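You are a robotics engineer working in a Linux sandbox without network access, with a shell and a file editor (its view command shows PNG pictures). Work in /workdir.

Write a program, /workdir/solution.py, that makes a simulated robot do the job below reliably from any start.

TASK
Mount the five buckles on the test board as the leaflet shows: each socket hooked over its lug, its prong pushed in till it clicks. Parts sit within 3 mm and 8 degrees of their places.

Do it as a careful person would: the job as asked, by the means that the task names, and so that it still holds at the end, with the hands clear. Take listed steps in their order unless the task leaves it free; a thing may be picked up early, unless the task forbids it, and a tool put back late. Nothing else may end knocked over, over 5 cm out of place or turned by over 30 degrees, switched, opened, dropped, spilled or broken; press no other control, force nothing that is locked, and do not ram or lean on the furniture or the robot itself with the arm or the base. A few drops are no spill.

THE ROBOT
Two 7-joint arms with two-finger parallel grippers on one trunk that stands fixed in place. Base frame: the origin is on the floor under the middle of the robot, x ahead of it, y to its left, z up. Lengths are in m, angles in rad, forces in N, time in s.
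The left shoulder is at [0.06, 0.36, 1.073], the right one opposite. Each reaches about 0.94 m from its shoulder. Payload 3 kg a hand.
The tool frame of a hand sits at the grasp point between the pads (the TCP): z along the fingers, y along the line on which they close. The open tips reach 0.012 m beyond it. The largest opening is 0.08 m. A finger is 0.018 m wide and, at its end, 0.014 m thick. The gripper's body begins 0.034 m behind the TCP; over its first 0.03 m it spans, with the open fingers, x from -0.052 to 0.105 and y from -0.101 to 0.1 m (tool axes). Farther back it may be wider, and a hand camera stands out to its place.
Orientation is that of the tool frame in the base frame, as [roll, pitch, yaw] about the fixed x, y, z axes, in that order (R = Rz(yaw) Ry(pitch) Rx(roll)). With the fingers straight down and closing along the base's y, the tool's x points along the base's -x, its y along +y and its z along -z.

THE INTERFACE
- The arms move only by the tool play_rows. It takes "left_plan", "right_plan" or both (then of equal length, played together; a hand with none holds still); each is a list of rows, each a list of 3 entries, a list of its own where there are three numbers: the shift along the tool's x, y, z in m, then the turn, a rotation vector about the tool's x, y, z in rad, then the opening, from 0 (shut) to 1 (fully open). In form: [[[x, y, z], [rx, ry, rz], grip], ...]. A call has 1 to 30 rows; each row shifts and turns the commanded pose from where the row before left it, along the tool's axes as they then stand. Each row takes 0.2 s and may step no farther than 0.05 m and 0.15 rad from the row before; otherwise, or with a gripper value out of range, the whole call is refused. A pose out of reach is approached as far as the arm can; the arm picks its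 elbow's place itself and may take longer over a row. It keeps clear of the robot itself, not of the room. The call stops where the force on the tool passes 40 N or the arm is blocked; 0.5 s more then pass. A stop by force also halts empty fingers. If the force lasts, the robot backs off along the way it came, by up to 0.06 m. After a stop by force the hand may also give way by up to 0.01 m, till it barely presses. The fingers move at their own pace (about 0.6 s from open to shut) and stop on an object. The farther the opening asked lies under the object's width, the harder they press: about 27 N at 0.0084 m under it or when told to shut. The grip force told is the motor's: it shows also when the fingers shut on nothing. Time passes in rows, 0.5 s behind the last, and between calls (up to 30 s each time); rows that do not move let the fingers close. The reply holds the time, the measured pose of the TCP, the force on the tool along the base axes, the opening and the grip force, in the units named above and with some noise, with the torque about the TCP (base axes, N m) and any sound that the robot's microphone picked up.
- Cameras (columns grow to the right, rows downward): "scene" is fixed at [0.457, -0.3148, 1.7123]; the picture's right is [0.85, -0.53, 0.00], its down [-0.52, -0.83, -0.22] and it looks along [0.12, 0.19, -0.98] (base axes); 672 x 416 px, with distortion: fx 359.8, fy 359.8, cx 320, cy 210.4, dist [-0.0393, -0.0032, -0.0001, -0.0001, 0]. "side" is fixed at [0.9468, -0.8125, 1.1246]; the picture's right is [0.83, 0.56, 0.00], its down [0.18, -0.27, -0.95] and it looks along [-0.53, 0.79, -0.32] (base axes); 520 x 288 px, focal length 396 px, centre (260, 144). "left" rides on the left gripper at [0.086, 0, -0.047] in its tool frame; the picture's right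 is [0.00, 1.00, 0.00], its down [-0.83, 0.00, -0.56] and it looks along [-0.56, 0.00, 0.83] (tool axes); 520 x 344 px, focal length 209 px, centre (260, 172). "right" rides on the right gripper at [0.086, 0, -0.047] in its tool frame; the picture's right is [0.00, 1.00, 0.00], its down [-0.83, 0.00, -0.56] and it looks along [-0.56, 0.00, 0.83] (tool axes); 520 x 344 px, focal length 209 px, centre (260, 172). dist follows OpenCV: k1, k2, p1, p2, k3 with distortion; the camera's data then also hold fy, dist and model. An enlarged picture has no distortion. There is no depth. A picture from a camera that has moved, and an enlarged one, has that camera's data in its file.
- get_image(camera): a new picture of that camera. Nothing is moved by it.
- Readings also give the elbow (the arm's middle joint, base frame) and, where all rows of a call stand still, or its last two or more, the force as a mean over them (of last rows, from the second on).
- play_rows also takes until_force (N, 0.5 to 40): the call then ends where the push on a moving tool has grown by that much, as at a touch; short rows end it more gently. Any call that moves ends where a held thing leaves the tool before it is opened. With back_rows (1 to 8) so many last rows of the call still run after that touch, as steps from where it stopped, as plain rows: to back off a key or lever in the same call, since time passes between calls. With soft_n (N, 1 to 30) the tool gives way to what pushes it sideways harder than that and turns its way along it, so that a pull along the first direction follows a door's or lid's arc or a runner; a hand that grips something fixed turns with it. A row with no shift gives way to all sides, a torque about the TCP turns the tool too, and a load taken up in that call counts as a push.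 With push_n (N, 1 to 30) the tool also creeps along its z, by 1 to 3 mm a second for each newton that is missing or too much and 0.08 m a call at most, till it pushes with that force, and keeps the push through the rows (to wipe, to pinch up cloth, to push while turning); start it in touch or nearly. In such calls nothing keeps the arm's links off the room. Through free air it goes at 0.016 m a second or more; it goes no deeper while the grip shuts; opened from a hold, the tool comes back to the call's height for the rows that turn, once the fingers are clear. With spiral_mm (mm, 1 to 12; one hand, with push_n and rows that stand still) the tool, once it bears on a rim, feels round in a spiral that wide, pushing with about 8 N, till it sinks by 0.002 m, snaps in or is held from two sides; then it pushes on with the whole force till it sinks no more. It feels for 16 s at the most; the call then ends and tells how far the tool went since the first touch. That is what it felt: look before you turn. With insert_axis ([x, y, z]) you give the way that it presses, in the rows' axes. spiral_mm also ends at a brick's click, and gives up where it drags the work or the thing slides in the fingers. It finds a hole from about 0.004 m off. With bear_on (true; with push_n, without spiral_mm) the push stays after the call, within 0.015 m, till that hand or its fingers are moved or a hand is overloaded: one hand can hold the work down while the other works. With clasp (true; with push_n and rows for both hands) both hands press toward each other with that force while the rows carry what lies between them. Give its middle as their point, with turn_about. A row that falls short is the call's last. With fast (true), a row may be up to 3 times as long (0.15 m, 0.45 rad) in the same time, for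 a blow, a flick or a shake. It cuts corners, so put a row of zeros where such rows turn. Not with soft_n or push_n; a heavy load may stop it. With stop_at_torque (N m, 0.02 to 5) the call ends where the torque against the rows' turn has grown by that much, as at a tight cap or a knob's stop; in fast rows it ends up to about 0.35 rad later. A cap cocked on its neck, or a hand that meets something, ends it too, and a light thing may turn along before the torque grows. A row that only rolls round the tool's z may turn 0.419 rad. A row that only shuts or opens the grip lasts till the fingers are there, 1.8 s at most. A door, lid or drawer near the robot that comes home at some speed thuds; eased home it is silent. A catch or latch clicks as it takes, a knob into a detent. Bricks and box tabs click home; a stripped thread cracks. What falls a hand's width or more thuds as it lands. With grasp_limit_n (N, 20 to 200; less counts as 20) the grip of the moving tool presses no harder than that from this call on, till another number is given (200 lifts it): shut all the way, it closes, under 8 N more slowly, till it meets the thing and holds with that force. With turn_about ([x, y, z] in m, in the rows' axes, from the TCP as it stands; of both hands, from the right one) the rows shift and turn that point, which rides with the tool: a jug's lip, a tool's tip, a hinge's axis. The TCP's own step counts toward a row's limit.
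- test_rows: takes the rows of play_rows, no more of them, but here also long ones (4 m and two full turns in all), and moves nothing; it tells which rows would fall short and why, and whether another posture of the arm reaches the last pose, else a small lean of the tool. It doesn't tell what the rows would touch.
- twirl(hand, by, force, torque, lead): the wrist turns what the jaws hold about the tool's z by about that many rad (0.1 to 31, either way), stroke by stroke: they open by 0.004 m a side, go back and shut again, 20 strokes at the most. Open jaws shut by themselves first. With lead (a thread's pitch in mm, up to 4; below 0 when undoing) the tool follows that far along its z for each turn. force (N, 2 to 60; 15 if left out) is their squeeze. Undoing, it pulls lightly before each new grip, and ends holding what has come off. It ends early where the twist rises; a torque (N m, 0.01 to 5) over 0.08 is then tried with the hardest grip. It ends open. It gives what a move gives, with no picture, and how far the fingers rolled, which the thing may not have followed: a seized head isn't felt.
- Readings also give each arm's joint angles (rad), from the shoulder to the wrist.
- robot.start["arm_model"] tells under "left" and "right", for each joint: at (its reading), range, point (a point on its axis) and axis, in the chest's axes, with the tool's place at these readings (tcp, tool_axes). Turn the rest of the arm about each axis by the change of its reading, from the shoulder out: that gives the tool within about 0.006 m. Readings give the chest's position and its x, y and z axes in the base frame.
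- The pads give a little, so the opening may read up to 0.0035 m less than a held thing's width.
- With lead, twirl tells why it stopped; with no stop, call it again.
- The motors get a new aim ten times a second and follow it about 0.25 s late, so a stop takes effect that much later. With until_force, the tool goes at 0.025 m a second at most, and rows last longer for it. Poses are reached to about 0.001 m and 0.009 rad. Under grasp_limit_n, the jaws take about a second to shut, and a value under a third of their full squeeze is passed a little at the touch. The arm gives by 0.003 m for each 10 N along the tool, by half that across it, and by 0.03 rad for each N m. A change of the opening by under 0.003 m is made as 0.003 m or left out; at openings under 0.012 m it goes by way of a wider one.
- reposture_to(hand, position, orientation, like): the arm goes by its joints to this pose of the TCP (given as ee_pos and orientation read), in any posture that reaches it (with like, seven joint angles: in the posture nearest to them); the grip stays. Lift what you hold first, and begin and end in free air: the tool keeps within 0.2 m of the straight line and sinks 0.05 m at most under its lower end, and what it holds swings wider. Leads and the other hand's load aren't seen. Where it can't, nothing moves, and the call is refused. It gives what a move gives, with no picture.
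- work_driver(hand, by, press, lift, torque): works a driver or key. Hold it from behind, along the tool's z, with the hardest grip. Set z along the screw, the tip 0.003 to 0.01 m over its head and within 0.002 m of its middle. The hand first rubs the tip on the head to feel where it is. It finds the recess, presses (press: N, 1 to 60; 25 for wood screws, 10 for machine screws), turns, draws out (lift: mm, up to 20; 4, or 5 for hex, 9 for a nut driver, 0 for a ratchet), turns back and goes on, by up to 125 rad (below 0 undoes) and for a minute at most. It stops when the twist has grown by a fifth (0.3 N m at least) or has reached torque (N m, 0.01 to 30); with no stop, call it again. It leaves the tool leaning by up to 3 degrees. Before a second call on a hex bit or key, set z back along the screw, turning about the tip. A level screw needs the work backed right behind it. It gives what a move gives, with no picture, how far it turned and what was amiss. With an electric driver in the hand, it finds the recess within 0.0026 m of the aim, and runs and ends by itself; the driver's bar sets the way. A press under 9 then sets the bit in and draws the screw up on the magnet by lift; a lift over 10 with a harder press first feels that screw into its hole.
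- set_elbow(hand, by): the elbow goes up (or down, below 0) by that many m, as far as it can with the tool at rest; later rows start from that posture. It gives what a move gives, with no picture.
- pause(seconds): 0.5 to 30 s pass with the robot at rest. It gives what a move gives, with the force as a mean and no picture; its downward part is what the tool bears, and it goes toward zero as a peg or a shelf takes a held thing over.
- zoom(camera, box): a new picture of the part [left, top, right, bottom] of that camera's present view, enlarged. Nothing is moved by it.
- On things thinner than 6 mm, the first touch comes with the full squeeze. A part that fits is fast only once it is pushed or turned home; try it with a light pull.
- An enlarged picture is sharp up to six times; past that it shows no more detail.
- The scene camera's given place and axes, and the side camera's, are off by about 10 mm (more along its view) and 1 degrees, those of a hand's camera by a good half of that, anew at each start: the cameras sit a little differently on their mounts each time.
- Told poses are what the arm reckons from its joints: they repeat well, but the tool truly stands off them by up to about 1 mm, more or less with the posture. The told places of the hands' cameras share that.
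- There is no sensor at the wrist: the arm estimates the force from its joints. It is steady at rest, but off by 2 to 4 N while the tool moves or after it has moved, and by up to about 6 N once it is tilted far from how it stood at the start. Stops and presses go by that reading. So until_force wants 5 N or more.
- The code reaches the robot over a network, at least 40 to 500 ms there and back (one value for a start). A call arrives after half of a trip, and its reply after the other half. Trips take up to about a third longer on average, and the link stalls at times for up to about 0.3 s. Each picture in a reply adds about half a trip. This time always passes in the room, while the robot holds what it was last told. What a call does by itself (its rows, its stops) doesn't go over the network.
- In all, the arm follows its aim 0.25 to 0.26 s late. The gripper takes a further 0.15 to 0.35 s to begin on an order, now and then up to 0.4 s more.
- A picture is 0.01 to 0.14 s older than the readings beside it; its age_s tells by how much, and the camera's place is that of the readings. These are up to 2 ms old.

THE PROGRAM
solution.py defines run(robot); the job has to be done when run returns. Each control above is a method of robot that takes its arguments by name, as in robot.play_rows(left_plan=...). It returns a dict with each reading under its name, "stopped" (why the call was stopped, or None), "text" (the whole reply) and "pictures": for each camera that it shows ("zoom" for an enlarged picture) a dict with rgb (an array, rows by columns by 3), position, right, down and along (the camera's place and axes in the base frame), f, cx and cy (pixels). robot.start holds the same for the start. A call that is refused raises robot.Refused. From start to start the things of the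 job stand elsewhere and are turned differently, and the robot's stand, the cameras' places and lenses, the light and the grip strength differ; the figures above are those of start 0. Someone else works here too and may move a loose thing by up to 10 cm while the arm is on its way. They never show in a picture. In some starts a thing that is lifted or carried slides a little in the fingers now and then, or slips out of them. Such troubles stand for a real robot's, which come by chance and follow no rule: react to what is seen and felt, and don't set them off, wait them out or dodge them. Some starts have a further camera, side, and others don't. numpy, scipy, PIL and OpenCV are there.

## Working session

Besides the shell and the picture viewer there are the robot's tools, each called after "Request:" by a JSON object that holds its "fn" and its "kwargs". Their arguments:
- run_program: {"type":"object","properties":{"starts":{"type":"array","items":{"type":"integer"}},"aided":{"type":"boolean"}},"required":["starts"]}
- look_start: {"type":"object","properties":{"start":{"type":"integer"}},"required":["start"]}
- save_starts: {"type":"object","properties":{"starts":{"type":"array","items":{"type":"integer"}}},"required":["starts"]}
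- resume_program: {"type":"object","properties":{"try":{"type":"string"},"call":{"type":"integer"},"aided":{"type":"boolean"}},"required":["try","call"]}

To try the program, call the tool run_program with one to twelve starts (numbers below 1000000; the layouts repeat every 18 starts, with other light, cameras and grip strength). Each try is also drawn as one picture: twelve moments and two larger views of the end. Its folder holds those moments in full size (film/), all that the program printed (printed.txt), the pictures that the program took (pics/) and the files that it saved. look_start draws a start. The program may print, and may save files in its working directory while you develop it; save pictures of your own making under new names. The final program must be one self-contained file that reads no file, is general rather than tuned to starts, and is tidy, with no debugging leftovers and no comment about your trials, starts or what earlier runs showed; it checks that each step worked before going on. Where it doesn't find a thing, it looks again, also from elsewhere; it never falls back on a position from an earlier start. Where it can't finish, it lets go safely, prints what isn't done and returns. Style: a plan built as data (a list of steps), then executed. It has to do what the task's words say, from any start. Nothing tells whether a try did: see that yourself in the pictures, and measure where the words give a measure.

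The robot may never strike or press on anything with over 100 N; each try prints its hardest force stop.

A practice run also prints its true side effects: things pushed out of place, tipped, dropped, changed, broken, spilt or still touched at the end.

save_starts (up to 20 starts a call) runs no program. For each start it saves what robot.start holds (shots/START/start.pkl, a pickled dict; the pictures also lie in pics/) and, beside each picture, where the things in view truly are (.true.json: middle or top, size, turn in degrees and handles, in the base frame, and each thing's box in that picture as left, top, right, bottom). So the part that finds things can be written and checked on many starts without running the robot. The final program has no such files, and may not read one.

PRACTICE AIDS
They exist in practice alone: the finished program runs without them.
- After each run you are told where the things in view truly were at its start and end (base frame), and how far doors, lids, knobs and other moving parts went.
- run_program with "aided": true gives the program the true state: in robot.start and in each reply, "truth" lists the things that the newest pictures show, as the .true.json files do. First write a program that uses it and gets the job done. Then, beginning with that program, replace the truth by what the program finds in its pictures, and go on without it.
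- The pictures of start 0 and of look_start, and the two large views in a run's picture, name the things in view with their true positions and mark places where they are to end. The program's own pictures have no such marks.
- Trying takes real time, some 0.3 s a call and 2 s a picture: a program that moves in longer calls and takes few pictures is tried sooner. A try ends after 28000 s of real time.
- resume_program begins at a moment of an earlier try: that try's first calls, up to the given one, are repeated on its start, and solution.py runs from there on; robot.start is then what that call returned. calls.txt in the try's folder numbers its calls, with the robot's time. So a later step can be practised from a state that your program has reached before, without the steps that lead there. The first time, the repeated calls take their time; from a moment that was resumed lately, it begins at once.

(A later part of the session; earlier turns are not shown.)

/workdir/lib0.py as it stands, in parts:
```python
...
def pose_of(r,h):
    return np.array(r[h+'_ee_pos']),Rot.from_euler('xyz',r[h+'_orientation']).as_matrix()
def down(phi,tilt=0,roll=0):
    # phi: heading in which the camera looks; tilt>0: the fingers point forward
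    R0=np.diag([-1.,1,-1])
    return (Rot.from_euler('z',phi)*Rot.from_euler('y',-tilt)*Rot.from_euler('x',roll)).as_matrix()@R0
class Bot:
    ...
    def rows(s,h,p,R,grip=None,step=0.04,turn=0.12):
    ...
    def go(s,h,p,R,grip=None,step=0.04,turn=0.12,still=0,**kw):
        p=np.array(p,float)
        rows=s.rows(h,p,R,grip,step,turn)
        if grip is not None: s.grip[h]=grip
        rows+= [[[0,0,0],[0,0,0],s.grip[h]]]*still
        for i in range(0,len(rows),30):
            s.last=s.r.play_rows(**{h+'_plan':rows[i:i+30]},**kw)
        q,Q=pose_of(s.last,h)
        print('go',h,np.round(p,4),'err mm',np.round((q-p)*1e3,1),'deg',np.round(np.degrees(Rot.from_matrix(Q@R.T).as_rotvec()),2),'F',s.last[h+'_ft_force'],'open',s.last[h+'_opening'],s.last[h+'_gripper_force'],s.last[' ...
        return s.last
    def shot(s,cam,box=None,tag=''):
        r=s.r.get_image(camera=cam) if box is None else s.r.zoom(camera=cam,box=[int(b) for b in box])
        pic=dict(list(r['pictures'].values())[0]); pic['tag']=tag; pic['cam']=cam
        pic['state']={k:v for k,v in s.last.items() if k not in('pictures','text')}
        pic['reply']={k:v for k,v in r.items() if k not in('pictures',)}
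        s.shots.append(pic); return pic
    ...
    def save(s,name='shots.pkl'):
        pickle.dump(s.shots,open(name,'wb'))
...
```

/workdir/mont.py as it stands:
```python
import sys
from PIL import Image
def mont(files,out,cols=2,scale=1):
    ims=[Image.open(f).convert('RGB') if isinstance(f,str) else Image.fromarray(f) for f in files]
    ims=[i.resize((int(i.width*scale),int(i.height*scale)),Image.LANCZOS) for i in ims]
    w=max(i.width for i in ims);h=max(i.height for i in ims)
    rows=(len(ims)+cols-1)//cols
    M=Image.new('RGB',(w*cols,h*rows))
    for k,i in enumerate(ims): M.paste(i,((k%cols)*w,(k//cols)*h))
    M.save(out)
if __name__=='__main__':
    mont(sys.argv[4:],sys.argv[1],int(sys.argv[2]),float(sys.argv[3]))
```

View /workdir/tmp/a.png

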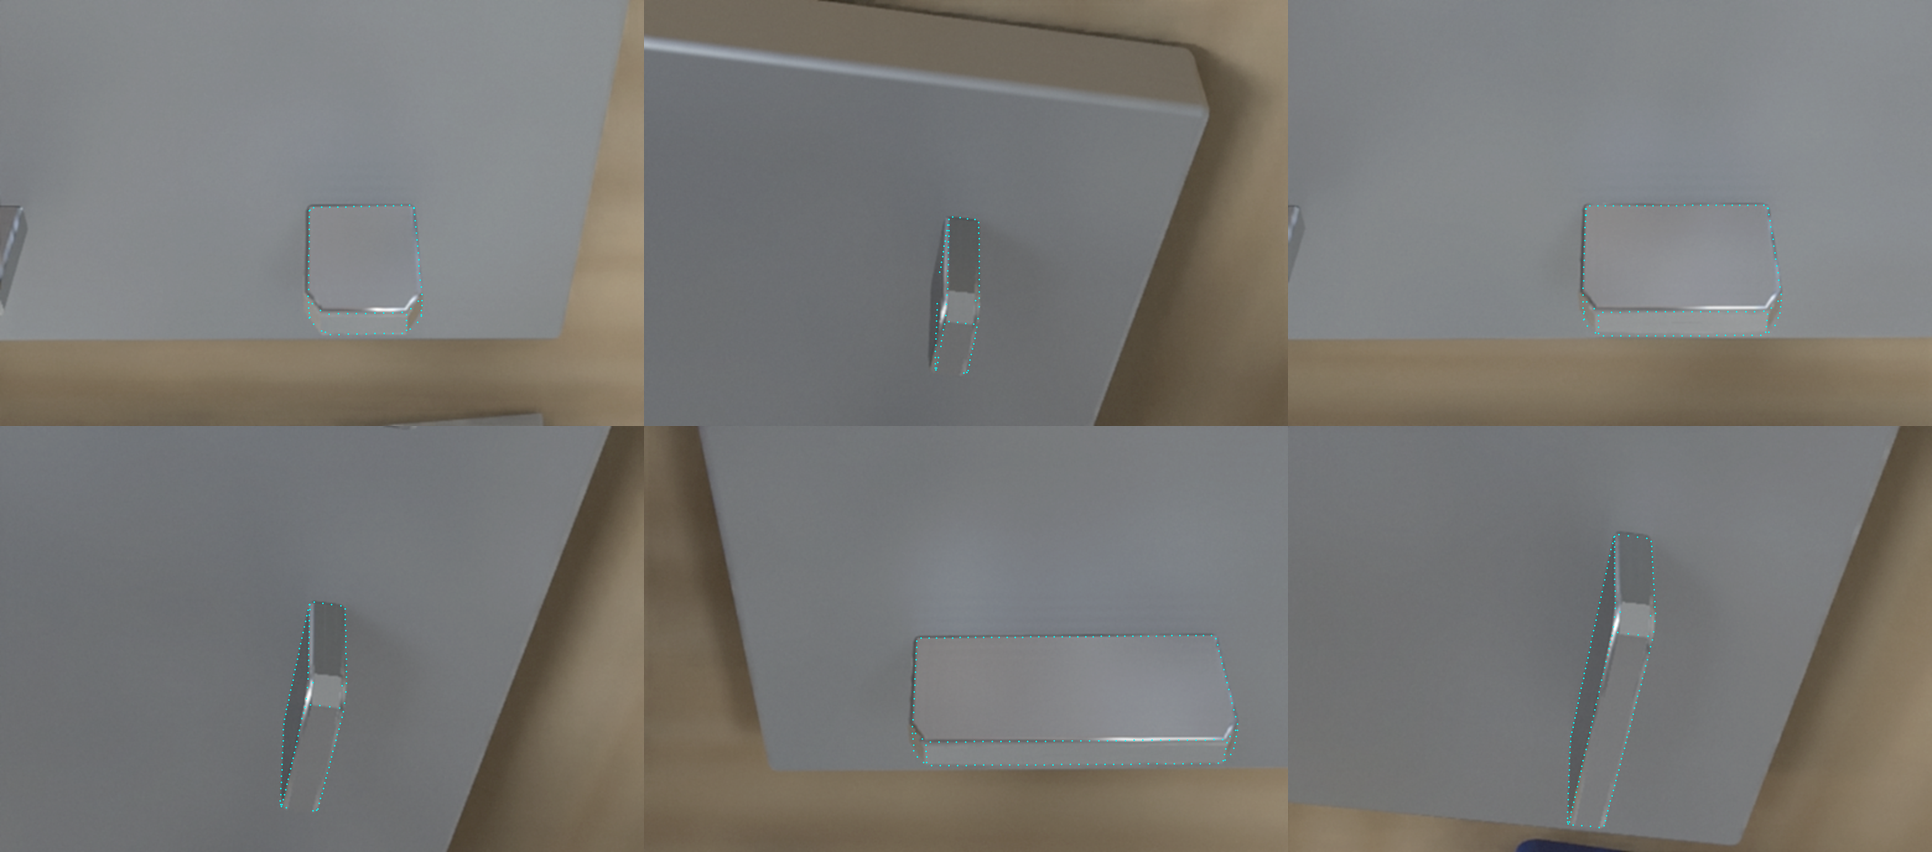

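```bash
cd /workdir; cat > e3.py <<'E'
def run(robot):
    b=Bot(robot); h='right'; D=np.radians
    def rep(tag,r,p,R):
        q,Q=pose_of(r,h); print(tag,np.round(R.T@(q-p)*1e3,2),np.round(np.degrees(Rot.from_matrix(R.T@Q).as_rotvec()),2),r[h+'_ft_force'],r['time'])
    p=np.array([.58,-.07,.80]);R=down(D(45))
    b.go(h,p,R)
    for i in range(3): rep('pause',robot.pause(seconds=.5),p,R)
    for i in range(3): rep('zero',robot.play_rows(right_plan=[[[0,0,0],[0,0,0],1]]),p,R)
    for ax in range(3):
      for sg in(1,-1):
        for i in range(6):
            d=[0,0,0];d[ax]=sg*.0003
            rep('step %d %d'%(ax,sg),robot.play_rows(right_plan=[[d,[0,0,0],1]]),p,R)
    for i in range(4):
        for sg in(1,-1):
            rep('big',robot.play_rows(right_plan=[[[0,0,sg*.01],[0,0,0],1]]*3),p,R)
    for i in range(2):
        for sg in(1,-1):
            rep('slow',robot.play_rows(right_plan=[[[0,0,sg*.003],[0,0,0],1]]*10),p,R)
            rep('pause',robot.pause(seconds=.5),p,R)
    b.last=robot.pause(seconds=.5)
    # reach
    b.go(h,[.6,-.25,.85],down(0))
    def reach(phi,tilt,az):
        lo,hi=.7,.92
        for _ in range(8):
            m=(lo+hi)/2; P=np.array([.06+m*np.cos(az),-.36+m*np.sin(az),.735])
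            p0,R0=pose_of(b.last,h); rows=[]
            for k in range(1,7):
                pp=p0+(P-p0)*k/6; RR=down(phi*k/6,tilt*k/6); pc=p0+(P-p0)*(k-1)/6; Rc=down(phi*(k-1)/6,tilt*(k-1)/6)
                rows.append([(Rc.T@(pp-pc)).tolist(),Rot.from_matrix(Rc.T@RR).as_rotvec().tolist(),1])
            t=robot.test_rows(right_plan=rows)['text']
            if 'every' in t: lo=m
            else: hi=m; why=t
        print('reach',np.degrees([phi,tilt,az]).round(),round(lo,4),why[:200])
    for phi,tilt in((15,0),(15,10),(15,20),(45,10),(45,20),(195,-20),(195,-30),(195,-40),(220,-35),(235,-35),(250,-35),(-110,-35),(-135,-35)): reach(D(phi),D(tilt),D(15))
    # gripper shape
    for phi in(D(124),D(34)):
        b.go(h,[.62,-.32,.93],down(phi)); b.last=robot.pause(seconds=.5)
        b.shot('side',[170,40,350,190],'hand')
    b.go(h,[.62,-.32,.93],down(phi),grip=0.3,still=5);b.shot('side',[170,40,350,190],'hand');b.shot(h,[170,220,350,344],'f')
    b.go(h,[.62,-.32,.93],down(phi),grip=0,still=5);b.shot(h,[170,220,350,344],'f')
    b.save()
E
cat lib0.py e3.py > solution.py
```

```text
(no output)
```

Request:
{"fn": "run_program", "kwargs": {"starts": [0]}}

```text
start 0: the program ran to its end; ended at 85 s after 176 calls; force stops 0; side effects: none; picture: runs/006_start0/film.png
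truly, at the start (base frame, m): buckle socket middle [0.389, -0.078, 0.726], turned -62.0 degrees; buckle socket middle [0.376, 0.024, 0.726], turned -51.0 degrees; buckle socket middle [0.486, 0.178, 0.726], turned -42.0 degrees; buckle socket middle [0.417, -0.171, 0.726], turned -62.0 degrees; buckle socket middle [0.413, 0.073, 0.727], turned -42.0 degrees; buckle prong middle [0.524, -0.265, 0.726], turned -64.0 degrees; buckle prong middle [0.485, -0.233, 0.726], turned -42.0 degrees; buckle prong middle [0.596, -0.322, 0.726], turned -35.0 degrees; buckle prong middle [0.775, -0.172, 0.726], turned -49.0 degrees; buckle prong middle [0.737, -0.243, 0.727], turned -57.0 degrees; leaflet middle [0.778, 0.075, 0.853], turned -37.0 degrees; door lever middle [0.538, 0.554, 1.021], turned to -0.0 degrees (shut 0.0, open 40.0); test board middle [0.58, -0.078, 0.736], turned -45.0 degrees; bearing block middle [0.711, -0.428, 0.743], turned -39.0 degrees; bearing block middle [0.757, -0.382, 0.743], turned -31.0 degrees
truly, at the end (base frame, m): buckle socket middle [0.389, -0.078, 0.726], turned -62.0 degrees; buckle socket middle [0.376, 0.024, 0.726], turned -51.0 degrees; buckle socket middle [0.486, 0.178, 0.726], turned -42.0 degrees; buckle socket middle [0.417, -0.171, 0.726], turned -62.0 degrees; buckle socket middle [0.413, 0.073, 0.727], turned -42.0 degrees; buckle prong middle [0.524, -0.265, 0.726], turned -64.0 degrees; buckle prong middle [0.485, -0.233, 0.726], turned -42.0 degrees; buckle prong middle [0.596, -0.322, 0.726], turned -35.0 degrees; buckle prong middle [0.775, -0.172, 0.726], turned -49.0 degrees; buckle prong middle [0.737, -0.243, 0.727], turned -57.0 degrees; bearing block middle [0.711, -0.428, 0.743], turned -39.0 degrees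; bearing block middle [0.757, -0.382, 0.743], turned -31.0 degrees; bearing block middle [0.753, -0.47, 0.743], turned -54.0 degrees; tumbler barrel middle [0.838, -0.343, 0.769], turned 135.0 degrees; bearing block middle [0.799, -0.424, 0.743], turned -49.0 degrees; test board middle [0.58, -0.078, 0.736], turned -45.0 degrees
truly, parts that move: door lever turns from 0 (shut) to 40 (open) degrees: -0 at the start, -0 to -0 on the way, -0 at the end
0. 15.] 0.8538 right hand would fall short: row 6 (row 6: the arm is stretched; short by 0.003 m and 0.0 rad; no clear posture reaches the last pose from here)
reach [45. 10. 15.] 0.8246 right hand would fall short: row 6 (row 6: the arm is stretched; short by 0.004 m and 0.0 rad; no clear posture reaches the last pose from here)
reach [45. 20. 15.] 0.847 right hand would fall short: row 6 (row 6: the arm is stretched; short by 0.004 m and 0.017 rad; no clear posture reaches the last pose from here)
reach [195. -20.  15.] 0.8538 right hand would fall short: row 6 (row 6: the arm is stretched; short by 0.004 m and 0.035 rad; no clear posture reaches the last pose from here)
reach [195. -30.  15.] 0.8719 right hand would fall short: row 6 (row 6: the arm is stretched; short by 0.004 m and 0.035 rad; no clear posture reaches the last pose from here)
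reach [195. -40.  15.] 0.8822 right hand would fall short: row 6 (row 6: the arm is stretched; short by 0.004 m and 0.035 rad; no clear posture reaches the last pose from here)
reach [220. -35.  15.] 0.8719 right hand would fall short: row 6 (row 6: joint 2, 7 at its end (1 is at the shoulder); short by 0.003 m and 0.035 rad; no clear posture reaches the last pose from here)
reach [235. -35.  15.] 0.828 right hand would fall short: row 6 (row 6: joint 2, 7 at its end (1 is at the shoulder); short by 0.003 m and 0.035 rad; another posture of the arm reaches the last pose)
reach [250. -35.  15.] 0.7 right hand would fall short: row 6 (row 6: joint 2, 7 at its end (1 is at the shoulder); short by 0.003 m and 0.052 rad; another posture of the arm reaches the last pose)
reach [-110.  -35.   15.] 0.8435 right hand would fall short: row 6 (row 6: the arm is stretched; short by 0.005 m and 0.035 rad; no clear posture reaches the last pose from here)
reach [-135.  -35.   15.] 0.8667 right hand would fall short: row 6 (row 6: joint 7 at its end (1 is at the shoulder); short by 0.005 m and 0.035 rad; no clear posture reaches the last pose from here)
go right [ 0.62 -0.32  0.93] err mm [0.2 0.6 0.9] deg [-0.27 -0.21  0.08] F [-0.1, 0.3, 0.7] open 0.08 0.1 None t 75.4
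go right [ 0.62 -0.32  0.93] err mm [0.2 1.1 0.2] deg [0.11 0.21 0.12] F [-0.3, -0.5, 0.2] open 0.08 0.0 None t 80.1
go right [ 0.62 -0.32  0.93] err mm [-0.2  0.6  0.2] deg [-0.2  -0.27  0.18] F [-0.1, 0.0, -0.4] open 0.0239 0.1 None t 83.1
go right [ 0.62 -0.32  0.93] err mm [ 0.4 -0.9  0.4] deg [ 0.01  0.15 -0.28] F [-0.5, -0.1, 0.3] open 0.0 21.1 None t 85.1
```

```bash
cd /workdir; head -66 runs/006_start0/printed.txt | cut -c1-150;  python3 - <<'E'
import pickle
from mont import mont
S=pickle.load(open('runs/006_start0/shots.pkl','rb'))
mont([s['rgb'] for s in S],'tmp/a.png',3,1.25)
E
```

```text
go right [ 0.58 -0.07  0.8 ] err mm [-0.4 -0.2  0.2] deg [-0.14  0.27  0.13] F [0.1, 1.3, 0.6] open 0.08 0.1 None t 2.4
pause [ 0.35 -0.49  0.2 ] [-0.09  0.11 -0.01] [0.0, 1.2, -0.3] 3.5
pause [ 0.35 -0.49  0.2 ] [-0.09  0.11 -0.01] [-0.1, 1.1, -0.2] 4.5
pause [ 0.28 -0.57  0.1 ] [-0.09  0.11 -0.01] [-0.1, 1.1, -0.3] 5.6
zero [ 0.28 -0.57  0.1 ] [-0.09  0.11 -0.01] [-0.1, 1.1, -0.3] 6.4
zero [ 0.28 -0.57  0.1 ] [-0.09  0.11 -0.01] [0.0, 1.1, -0.3] 7.2
zero [ 0.28 -0.57  0.1 ] [-0.09  0.11 -0.01] [-0.1, 1.1, -0.3] 7.9
step 0 1 [ 0.28 -0.57  0.1 ] [-0.09  0.11 -0.01] [-0.1, 1.1, -0.3] 8.7
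step 0 1 [ 0.28 -0.57  0.1 ] [-0.09  0.11 -0.01] [-0.1, 1.1, -0.4] 9.5
step 0 1 [ 1.34 -0.64  0.2 ] [-0.09  0.11 -0.01] [-0.5, 0.8, -0.3] 10.3
step 0 1 [ 1.06 -0.35  0.3 ] [-0.09  0.11 -0.01] [-0.3, 0.9, -0.4] 11.1
step 0 1 [ 1.13 -0.42  0.3 ] [-0.09  0.11 -0.01] [-0.3, 0.8, -0.4] 11.8
step 0 1 [ 2.05 -0.64  0.3 ] [-0.09  0.11 -0.01] [0.2, 1.7, -0.9] 12.6
step 0 -1 [ 2.05 -0.64  0.3 ] [-0.09  0.11 -0.01] [0.3, 1.8, -0.9] 13.4
step 0 -1 [ 1.06 -0.35  0.3 ] [-0.09  0.11 -0.01] [0.1, 1.6, -0.6] 14.2
step 0 -1 [ 1.06 -0.35  0.3 ] [-0.09  0.11 -0.01] [0.1, 1.6, -0.6] 14.9
step 0 -1 [ 1.06 -0.35  0.3 ] [-0.09  0.11 -0.01] [0.1, 1.6, -0.6] 15.7
step 0 -1 [ 0.14 -0.28  0.4 ] [-0.09  0.11 -0.01] [-0.5, 1.4, -1.2] 16.5
step 0 -1 [ 0.35 -0.49  0.2 ] [-0.09  0.11 -0.01] [-0.5, 1.2, -1.2] 17.3
step 1 1 [ 0.35 -0.49  0.2 ] [-0.09  0.11 -0.01] [-0.5, 1.2, -1.3] 18.1
step 1 1 [ 0.35 -0.49  0.2 ] [-0.09  0.11 -0.01] [-0.5, 1.2, -1.2] 18.8
step 1 1 [-0.42  0.57  0.1 ] [-0.09  0.11 -0.01] [-0.1, 0.2, -1.1] 19.6
step 1 1 [-0.35  0.49  0.2 ] [-0.09  0.11 -0.01] [-0.1, 0.2, -1.1] 20.4
step 1 1 [-0.42  0.57  0.1 ] [-0.09  0.11 -0.01] [-0.1, 0.2, -1.1] 21.2
step 1 1 [-0.07  1.63  0.1 ] [-0.09  0.11 -0.01] [0.5, 0.4, -0.8] 21.9
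step 1 -1 [-0.14  1.56  0.  ] [-0.09  0.11 -0.01] [0.5, 0.4, -0.7] 22.7
step 1 -1 [-0.28  0.28 -0.1 ] [-0.09  0.11 -0.01] [0.3, 1.1, -0.9] 23.5
step 1 -1 [-0.21  0.35 -0.1 ] [-0.09  0.11 -0.01] [0.3, 1.1, -0.9] 24.3
step 1 -1 [-0.28  0.42 -0.1 ] [-0.09  0.11 -0.01] [0.4, 1.1, -0.9] 25.0
step 1 -1 [ 0.35 -0.78 -0.1 ] [-0.09  0.11 -0.01] [1.1, 0.8, -0.7] 25.8
step 1 -1 [ 0.28 -0.71 -0.1 ] [-0.09  0.11 -0.01] [1.1, 0.8, -0.7] 26.6
step 2 1 [ 0.28 -0.71 -0.1 ] [-0.09  0.11 -0.01] [1.1, 0.8, -0.7] 27.4
step 2 1 [ 0.28 -0.71 -0.1 ] [-0.09  0.11 -0.01] [1.1, 0.8, -0.8] 28.1
step 2 1 [ 0.35 -0.64  1.3 ] [-0.09  0.11 -0.01] [-0.2, 1.2, -0.4] 28.9
step 2 1 [ 0.35 -0.64  1.2 ] [-0.09  0.11 -0.01] [-0.2, 1.2, -0.4] 29.7
step 2 1 [ 0.35 -0.64  1.2 ] [-0.09  0.11 -0.01] [-0.2, 1.2, -0.3] 30.5
step 2 1 [ 0.49 -0.64  2.1 ] [-0.09  0.11 -0.01] [0.6, 0.8, -0.2] 31.3
step 2 -1 [ 0.35 -0.64  1.9 ] [-0.09  0.11 -0.01] [0.6, 0.8, -0.2] 32.0
step 2 -1 [ 0.35 -0.49  0.8 ] [-0.09  0.11 -0.01] [0.9, 0.7, -0.3] 32.8
step 2 -1 [ 0.35 -0.49  1.  ] [-0.09  0.11 -0.01] [0.9, 0.7, -0.3] 33.6
step 2 -1 [ 0.35 -0.49  1.  ] [-0.09  0.11 -0.01] [1.0, 0.7, -0.3] 34.4
step 2 -1 [ 0.28 -0.85  0.  ] [-0.09  0.11 -0.01] [-0.1, 1.3, 0.1] 35.1
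step 2 -1 [ 0.42 -0.85  0.2 ] [-0.09  0.11 -0.01] [-0.1, 1.3, 0.1] 35.9
big [ 0.07 -0.78 30.1 ] [-0.09  0.11 -0.01] [-0.8, 0.7, 0.5] 37.1
big [ 0.35 -1.06  0.  ] [-0.09  0.11 -0.01] [-0.2, 0.8, 1.0] 38.3
big [ 0.14  0.14 30.2 ] [-0.09  0.11 -0.01] [-0.5, 0.1, 1.6] 39.5
big [ 0.14 -0.85  0.6 ] [-0.09  0.11 -0.01] [-1.4, 0.4, 0.6] 40.6
big [-0.07 -0.64 30.1 ] [-0.09  0.11  0.1 ] [-1.0, 1.2, 1.0] 41.8
big [ 0.14 -0.57  0.5 ] [-0.09  0.11 -0.01] [-0.3, 1.2, 0.1] 43.0
big [ 0.14 -0.57 30.2 ] [-0.09  0.11 -0.01] [-0.6, 1.2, -0.3] 44.2
big [ 0.71 -0.42 -0.5 ] [-0.09  0.11 -0.01] [0.1, 0.9, -0.7] 45.3
slow [ 0.21 -0.07 30.7 ] [-0.09  0.11 -0.01] [0.5, 0.8, 0.4] 47.9
pause [ 0.28 -0.28 30.4 ] [-0.09  0.11 -0.01] [0.5, 0.8, 0.4] 49.0
slow [ 0.57 -0.28 -0.6 ] [-0.09  0.11 -0.01] [-0.3, 0.5, 0.0] 51.6
pause [ 0.64 -0.35 -0.2 ] [-0.09  0.11 -0.01] [-0.2, 0.5, 0.0] 52.6
slow [ 0.14 -0.57 30.3 ] [-0.09  0.11 -0.01] [-0.5, 1.1, -0.5] 55.2
pause [ 0.14 -0.71 30.1 ] [-0.09  0.11 -0.01] [-0.5, 1.1, -0.5] 56.3
slow [-0.57 -0.42  0.1 ] [-0.09  0.11 -0.01] [-0.1, 0.3, -0.2] 58.9
pause [-0.49 -0.49  0.3 ] [-0.09  0.11 -0.01] [-0.2, 0.4, -0.2] 60.0
go right [ 0.6  -0.25  0.85] err mm [-0.6 -0.8  1.2] deg [ 0.26 -0.17 -0.32] F [0.5, 0.5, 0.5] open 0.08 0.0 None t 63.0
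reach [15.  0. 15.] 0.798 right hand would fall short: row 6 (row 6: the arm is stretched; short by 0.004 m and 0.0 rad; no clear posture reaches the 
reach [15. 10. 15.] 0.8289 right hand would fall short: row 6 (row 6: the arm is stretched; short by 0.003 m and 0.0 rad; no clear posture reaches the
reach [15. 20. 15.] 0.8538 right hand would fall short: row 6 (row 6: the arm is stretched; short by 0.003 m and 0.0 rad; no clear posture reaches the
reach [45. 10. 15.] 0.8246 right hand would fall short: row 6 (row 6: the arm is stretched; short by 0.004 m and 0.0 rad; no clear posture reaches the
reach [45. 20. 15.] 0.847 right hand would fall short: row 6 (row 6: the arm is stretched; short by 0.004 m and 0.017 rad; no clear posture reaches th
reach [195. -20.  15.] 0.8538 right hand would fall short: row 6 (row 6: the arm is stretched; short by 0.004 m and 0.035 rad; no clear posture reache
```

View /workdir/tmp/a.png

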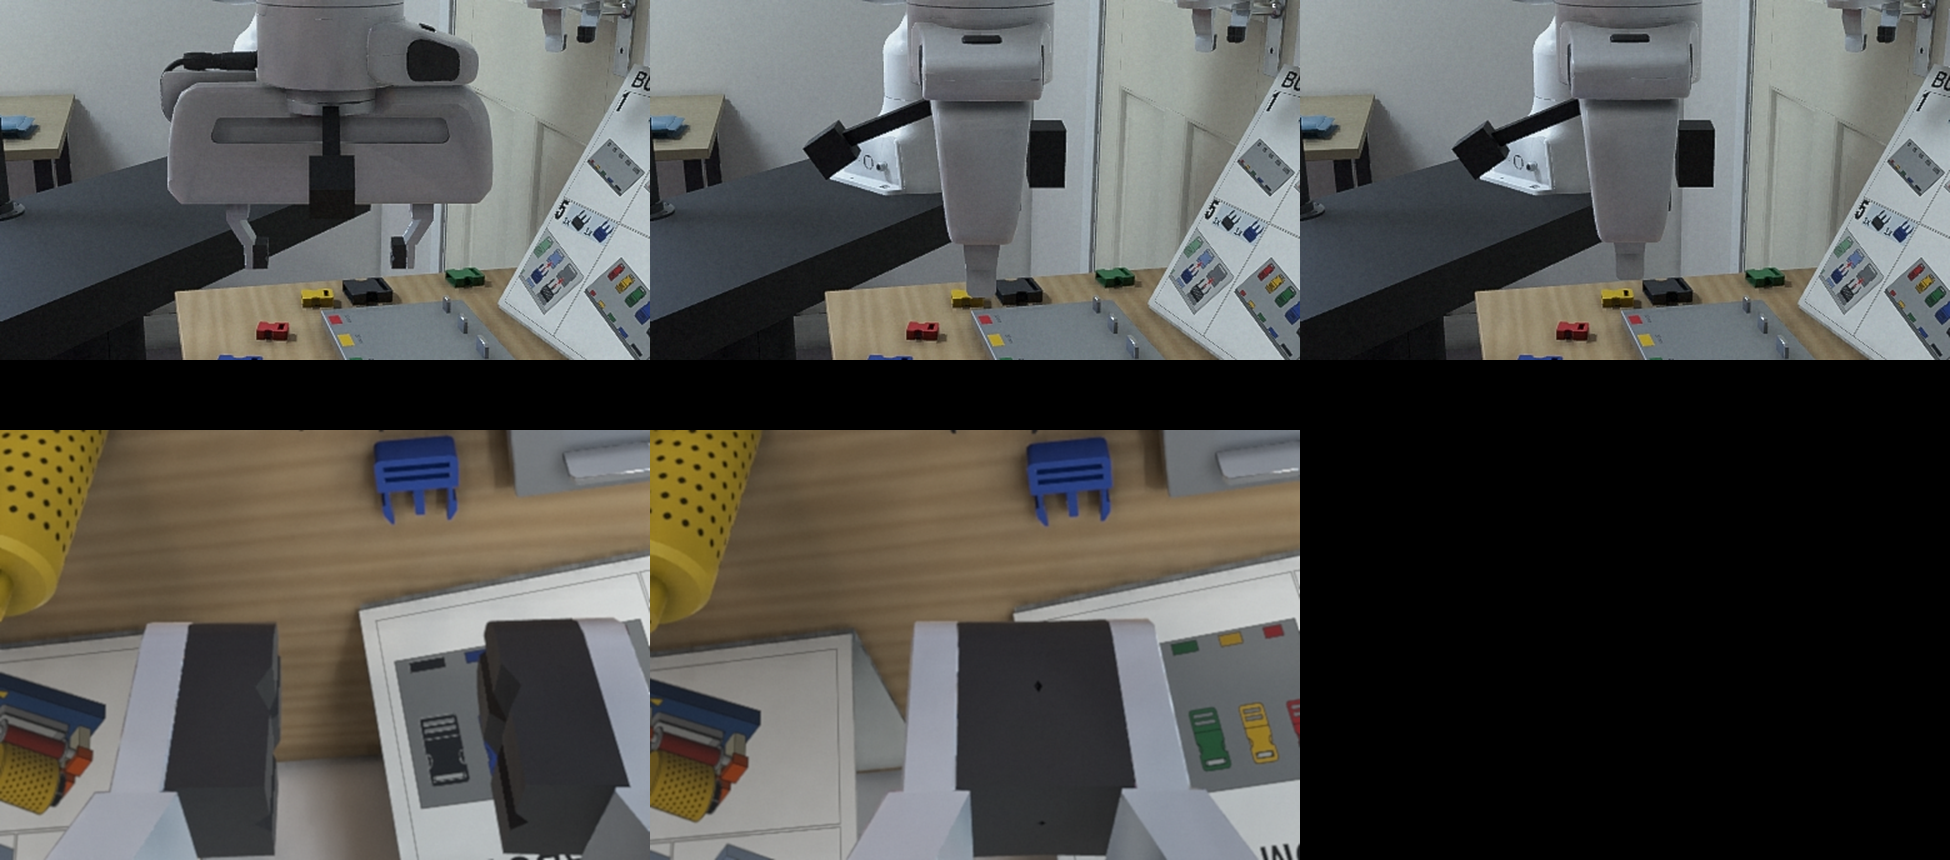

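```bash
cd /workdir; cat > lay3.py <<'E'
import json,glob,pickle,numpy as np
from scipy.spatial.transform import Rotation as Rot
np.set_printoptions(precision=3,suppress=True,linewidth=200)
def things(s):
    T={}
    for f in glob.glob(f'shots/{s}/pics/*.true.json'):
        for t in json.load(open(f))['things']: T[(t['name'],tuple(t['centre']))]=t
    return list(T.values())
def box(x,y,z,n=.006): return np.array(np.meshgrid(*[np.linspace(a,b,int((b-a)/n)+2) for a,b in(x,y,z)])).reshape(3,-1).T
G=np.r_[box((-.021,.021),(-.1,.1),(-.06,-.034)),box((-.03,.03),(-.102,.102),(-.1,-.06)),box((-.052,-.03),(-.015,.015),(-.09,-.05)),box((.08,.11),(-.015,.015),(-.07,-.038))]
def down(phi,tilt=0): return (Rot.from_euler('z',phi)*Rot.from_euler('y',-tilt)).as_matrix()@np.diag([-1.,1,-1])
if __name__=='__main__':
  for s in range(18):
    T=things(s); b=[t for t in T if t['name']=='test board']; bar=[t for t in T if t['name']=='tumbler barrel']
    b=b[0] if b else dict(centre={1:[.651,-.007,.736],8:[.615,-.078,.736]}[s],yaw=-45)
    Rb=Rot.from_euler('z',b['yaw'],degrees=True).as_matrix(); c=np.array(b['centre'])
    print('---',s,'barrel',[(np.array(t['centre'])-c)@Rb for t in bar],'blocks',[((np.array(t['centre'])-c)@Rb)[:2] for t in T if t['name']=='bearing block'])
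    B=np.array(bar[0]['centre']) if bar else c+Rb@[.37,-.005,0]
    lf=[t for t in T if t['name']=='leaflet']
    for t in sorted([t for t in T if t['name'].startswith('buckle')],key=lambda t:(t['name'],t['size'][0])):
        phi=np.radians(t['yaw']+90); F=np.array([np.cos(phi),np.sin(phi),0]); L=t['size'][2]
        out=[]
        for off,tilt in([(-L/2+9,0),(-L/2+9,15)] if 0 else []):pass
        opts=[(-L/2+.009,0),(-L/2+.009,15)] if 'prong' in t['name'] else [(L/2-.01,0),(L/2-.01,15),(-L/2+.006,15)]
        for off,tilt in opts:
            p=np.array(t['centre'])+off*F; p[2]=.734
            X=G@down(phi,np.radians(tilt)).T+p
            db=np.min(np.where(X[:,2]<.817,np.linalg.norm(X[:,:2]-B[:2],axis=1)-.028,1))
            dl=1
            if lf:
                Y=(X-lf[0]['centre'])@Rot.from_euler('z',lf[0]['yaw'],degrees=True).as_matrix()
                a=(-.0965+(X[:,2]-.72)*.5-Y[:,1])*.89; e=abs(Y[:,0])-.21
                dl=np.min(np.where((a>0)&(e>0),np.hypot(a,e),np.maximum(a,e)))
            out.append((round(db*1e3),round(dl*1e3)))
        if min(min(o) for o in out)<15: print('   ',t['name'],t['size'][0],(np.array(t['centre'])-c)@Rb,t['yaw']-b['yaw'],out)
E
python3 lay3.py
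```

```text
--- 0 barrel [] blocks [array([ 0.34 , -0.155]), array([ 0.34, -0.09])]
    buckle prong 0.048 [ 0.228 -0.006 -0.009] -12.0 [(14, 152), (24, 162)]
    buckle socket 0.033 [-0.247  0.115 -0.01 ] 3.0 [(497, -2), (492, 8), (488, 29)]
--- 1 barrel [array([ 0.37 , -0.005,  0.033])] blocks [array([ 0.339, -0.156]), array([ 0.339, -0.091]), array([ 0.4  , -0.156]), array([ 0.4  , -0.091])]
    buckle prong 0.04 [ 0.238  0.051 -0.01 ] 21.0 [(25, 88), (3, 106)]
    buckle socket 0.033 [-0.233  0.151 -0.01 ] -15.0 [(493, -10), (493, -2), (493, 18)]
--- 2 barrel [] blocks [array([ 0.341, -0.156]), array([ 0.341, -0.091]), array([ 0.4  , -0.156])]
    buckle prong 0.048 [ 0.245 -0.014 -0.009] -16.0 [(9, 142), (24, 153)]
--- 3 barrel [] blocks [array([ 0.34 , -0.155]), array([ 0.34, -0.09]), array([ 0.4  , -0.156])]
    buckle prong 0.04 [ 0.23   0.117 -0.01 ] -27.0 [(50, -15), (50, -8)]
--- 4 barrel [] blocks [array([ 0.339, -0.156]), array([ 0.339, -0.091]), array([ 0.4  , -0.156]), array([ 0.4  , -0.091])]
    buckle prong 0.048 [ 0.226  0.002 -0.009] 9.0 [(12, 156), (12, 174)]
--- 5 barrel [] blocks [array([ 0.34 , -0.155]), array([ 0.34, -0.09]), array([ 0.4  , -0.155]), array([ 0.4 , -0.09])]
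    buckle prong 0.04 [ 0.261  0.095 -0.01 ] 2.0 [(29, 52), (7, 66)]
--- 6 barrel [array([ 0.371, -0.006,  0.033])] blocks [array([ 0.341, -0.156]), array([ 0.341, -0.091]), array([ 0.4  , -0.156])]
--- 7 barrel [] blocks [array([ 0.34 , -0.155]), array([ 0.34, -0.09]), array([ 0.4  , -0.156])]
    buckle prong 0.04 [ 0.274  0.031 -0.01 ] 20.0 [(-8, 129), (-27, 146)]
--- 8 barrel [] blocks [array([ 0.315, -0.18 ]), array([ 0.315, -0.115]), array([ 0.375, -0.18 ]), array([ 0.375, -0.115])]
    buckle prong 0.04 [ 0.238  0.059 -0.01 ] 15.0 [(21, 92), (0, 110)]
    buckle socket 0.033 [-0.262  0.076 -0.01 ] 23.0 [(512, 5), (500, 15), (488, 34)]
--- 9 barrel [] blocks []
    buckle prong 0.048 [ 0.266  0.    -0.009] -2.0 [(-26, 1000), (-22, 1000)]
--- 10 barrel [array([ 0.37 , -0.005,  0.033])] blocks [array([ 0.339, -0.156]), array([ 0.339, -0.091]), array([ 0.4  , -0.156])]
    buckle prong 0.04 [ 0.245  0.083 -0.01 ] 7.0 [(29, 82), (8, 100)]
    buckle prong 0.048 [ 0.257 -0.03  -0.009] -9.0 [(5, 185), (22, 199)]
    buckle socket 0.033 [-0.234  0.149 -0.01 ] 40.0 [(507, -15), (496, -17), (479, -16)]
--- 11 barrel [] blocks [array([ 0.34 , -0.155]), array([ 0.34, -0.09]), array([ 0.4  , -0.156]), array([ 0.4  , -0.091])]
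    buckle prong 0.048 [ 0.242 -0.044 -0.009] 21.0 [(4, 163), (4, 182)]
--- 12 barrel [] blocks [array([ 0.34 , -0.155]), array([ 0.34, -0.09])]
    buckle prong 0.04 [ 0.235  0.052 -0.01 ] 11.0 [(12, 92), (-4, 110)]
--- 13 barrel [] blocks [array([ 0.339, -0.156]), array([ 0.339, -0.091])]
    buckle prong 0.048 [ 0.226 -0.001 -0.009] 1.0 [(14, 114), (14, 131)]
    buckle socket 0.033 [-0.216  0.063 -0.01 ] 31.0 [(470, 3), (456, 12), (441, 29)]
--- 14 barrel [] blocks [array([ 0.34 , -0.156]), array([ 0.34 , -0.091])]
    buckle prong 0.04 [ 0.239  0.071 -0.01 ] 10.0 [(24, 77), (4, 96)]
    buckle prong 0.048 [ 0.248 -0.018 -0.009] 8.0 [(-8, 159), (-8, 178)]
--- 15 barrel [] blocks [array([ 0.34 , -0.155]), array([ 0.34, -0.09])]
--- 16 barrel [] blocks [array([ 0.34 , -0.155]), array([ 0.34, -0.09])]
    buckle prong 0.04 [ 0.228  0.114 -0.01 ] -30.0 [(52, -13), (52, -3)]
--- 17 barrel [] blocks []
    buckle prong 0.04 [ 0.269  0.067 -0.01 ] -15.0 [(-14, 85), (-14, 95)]
```

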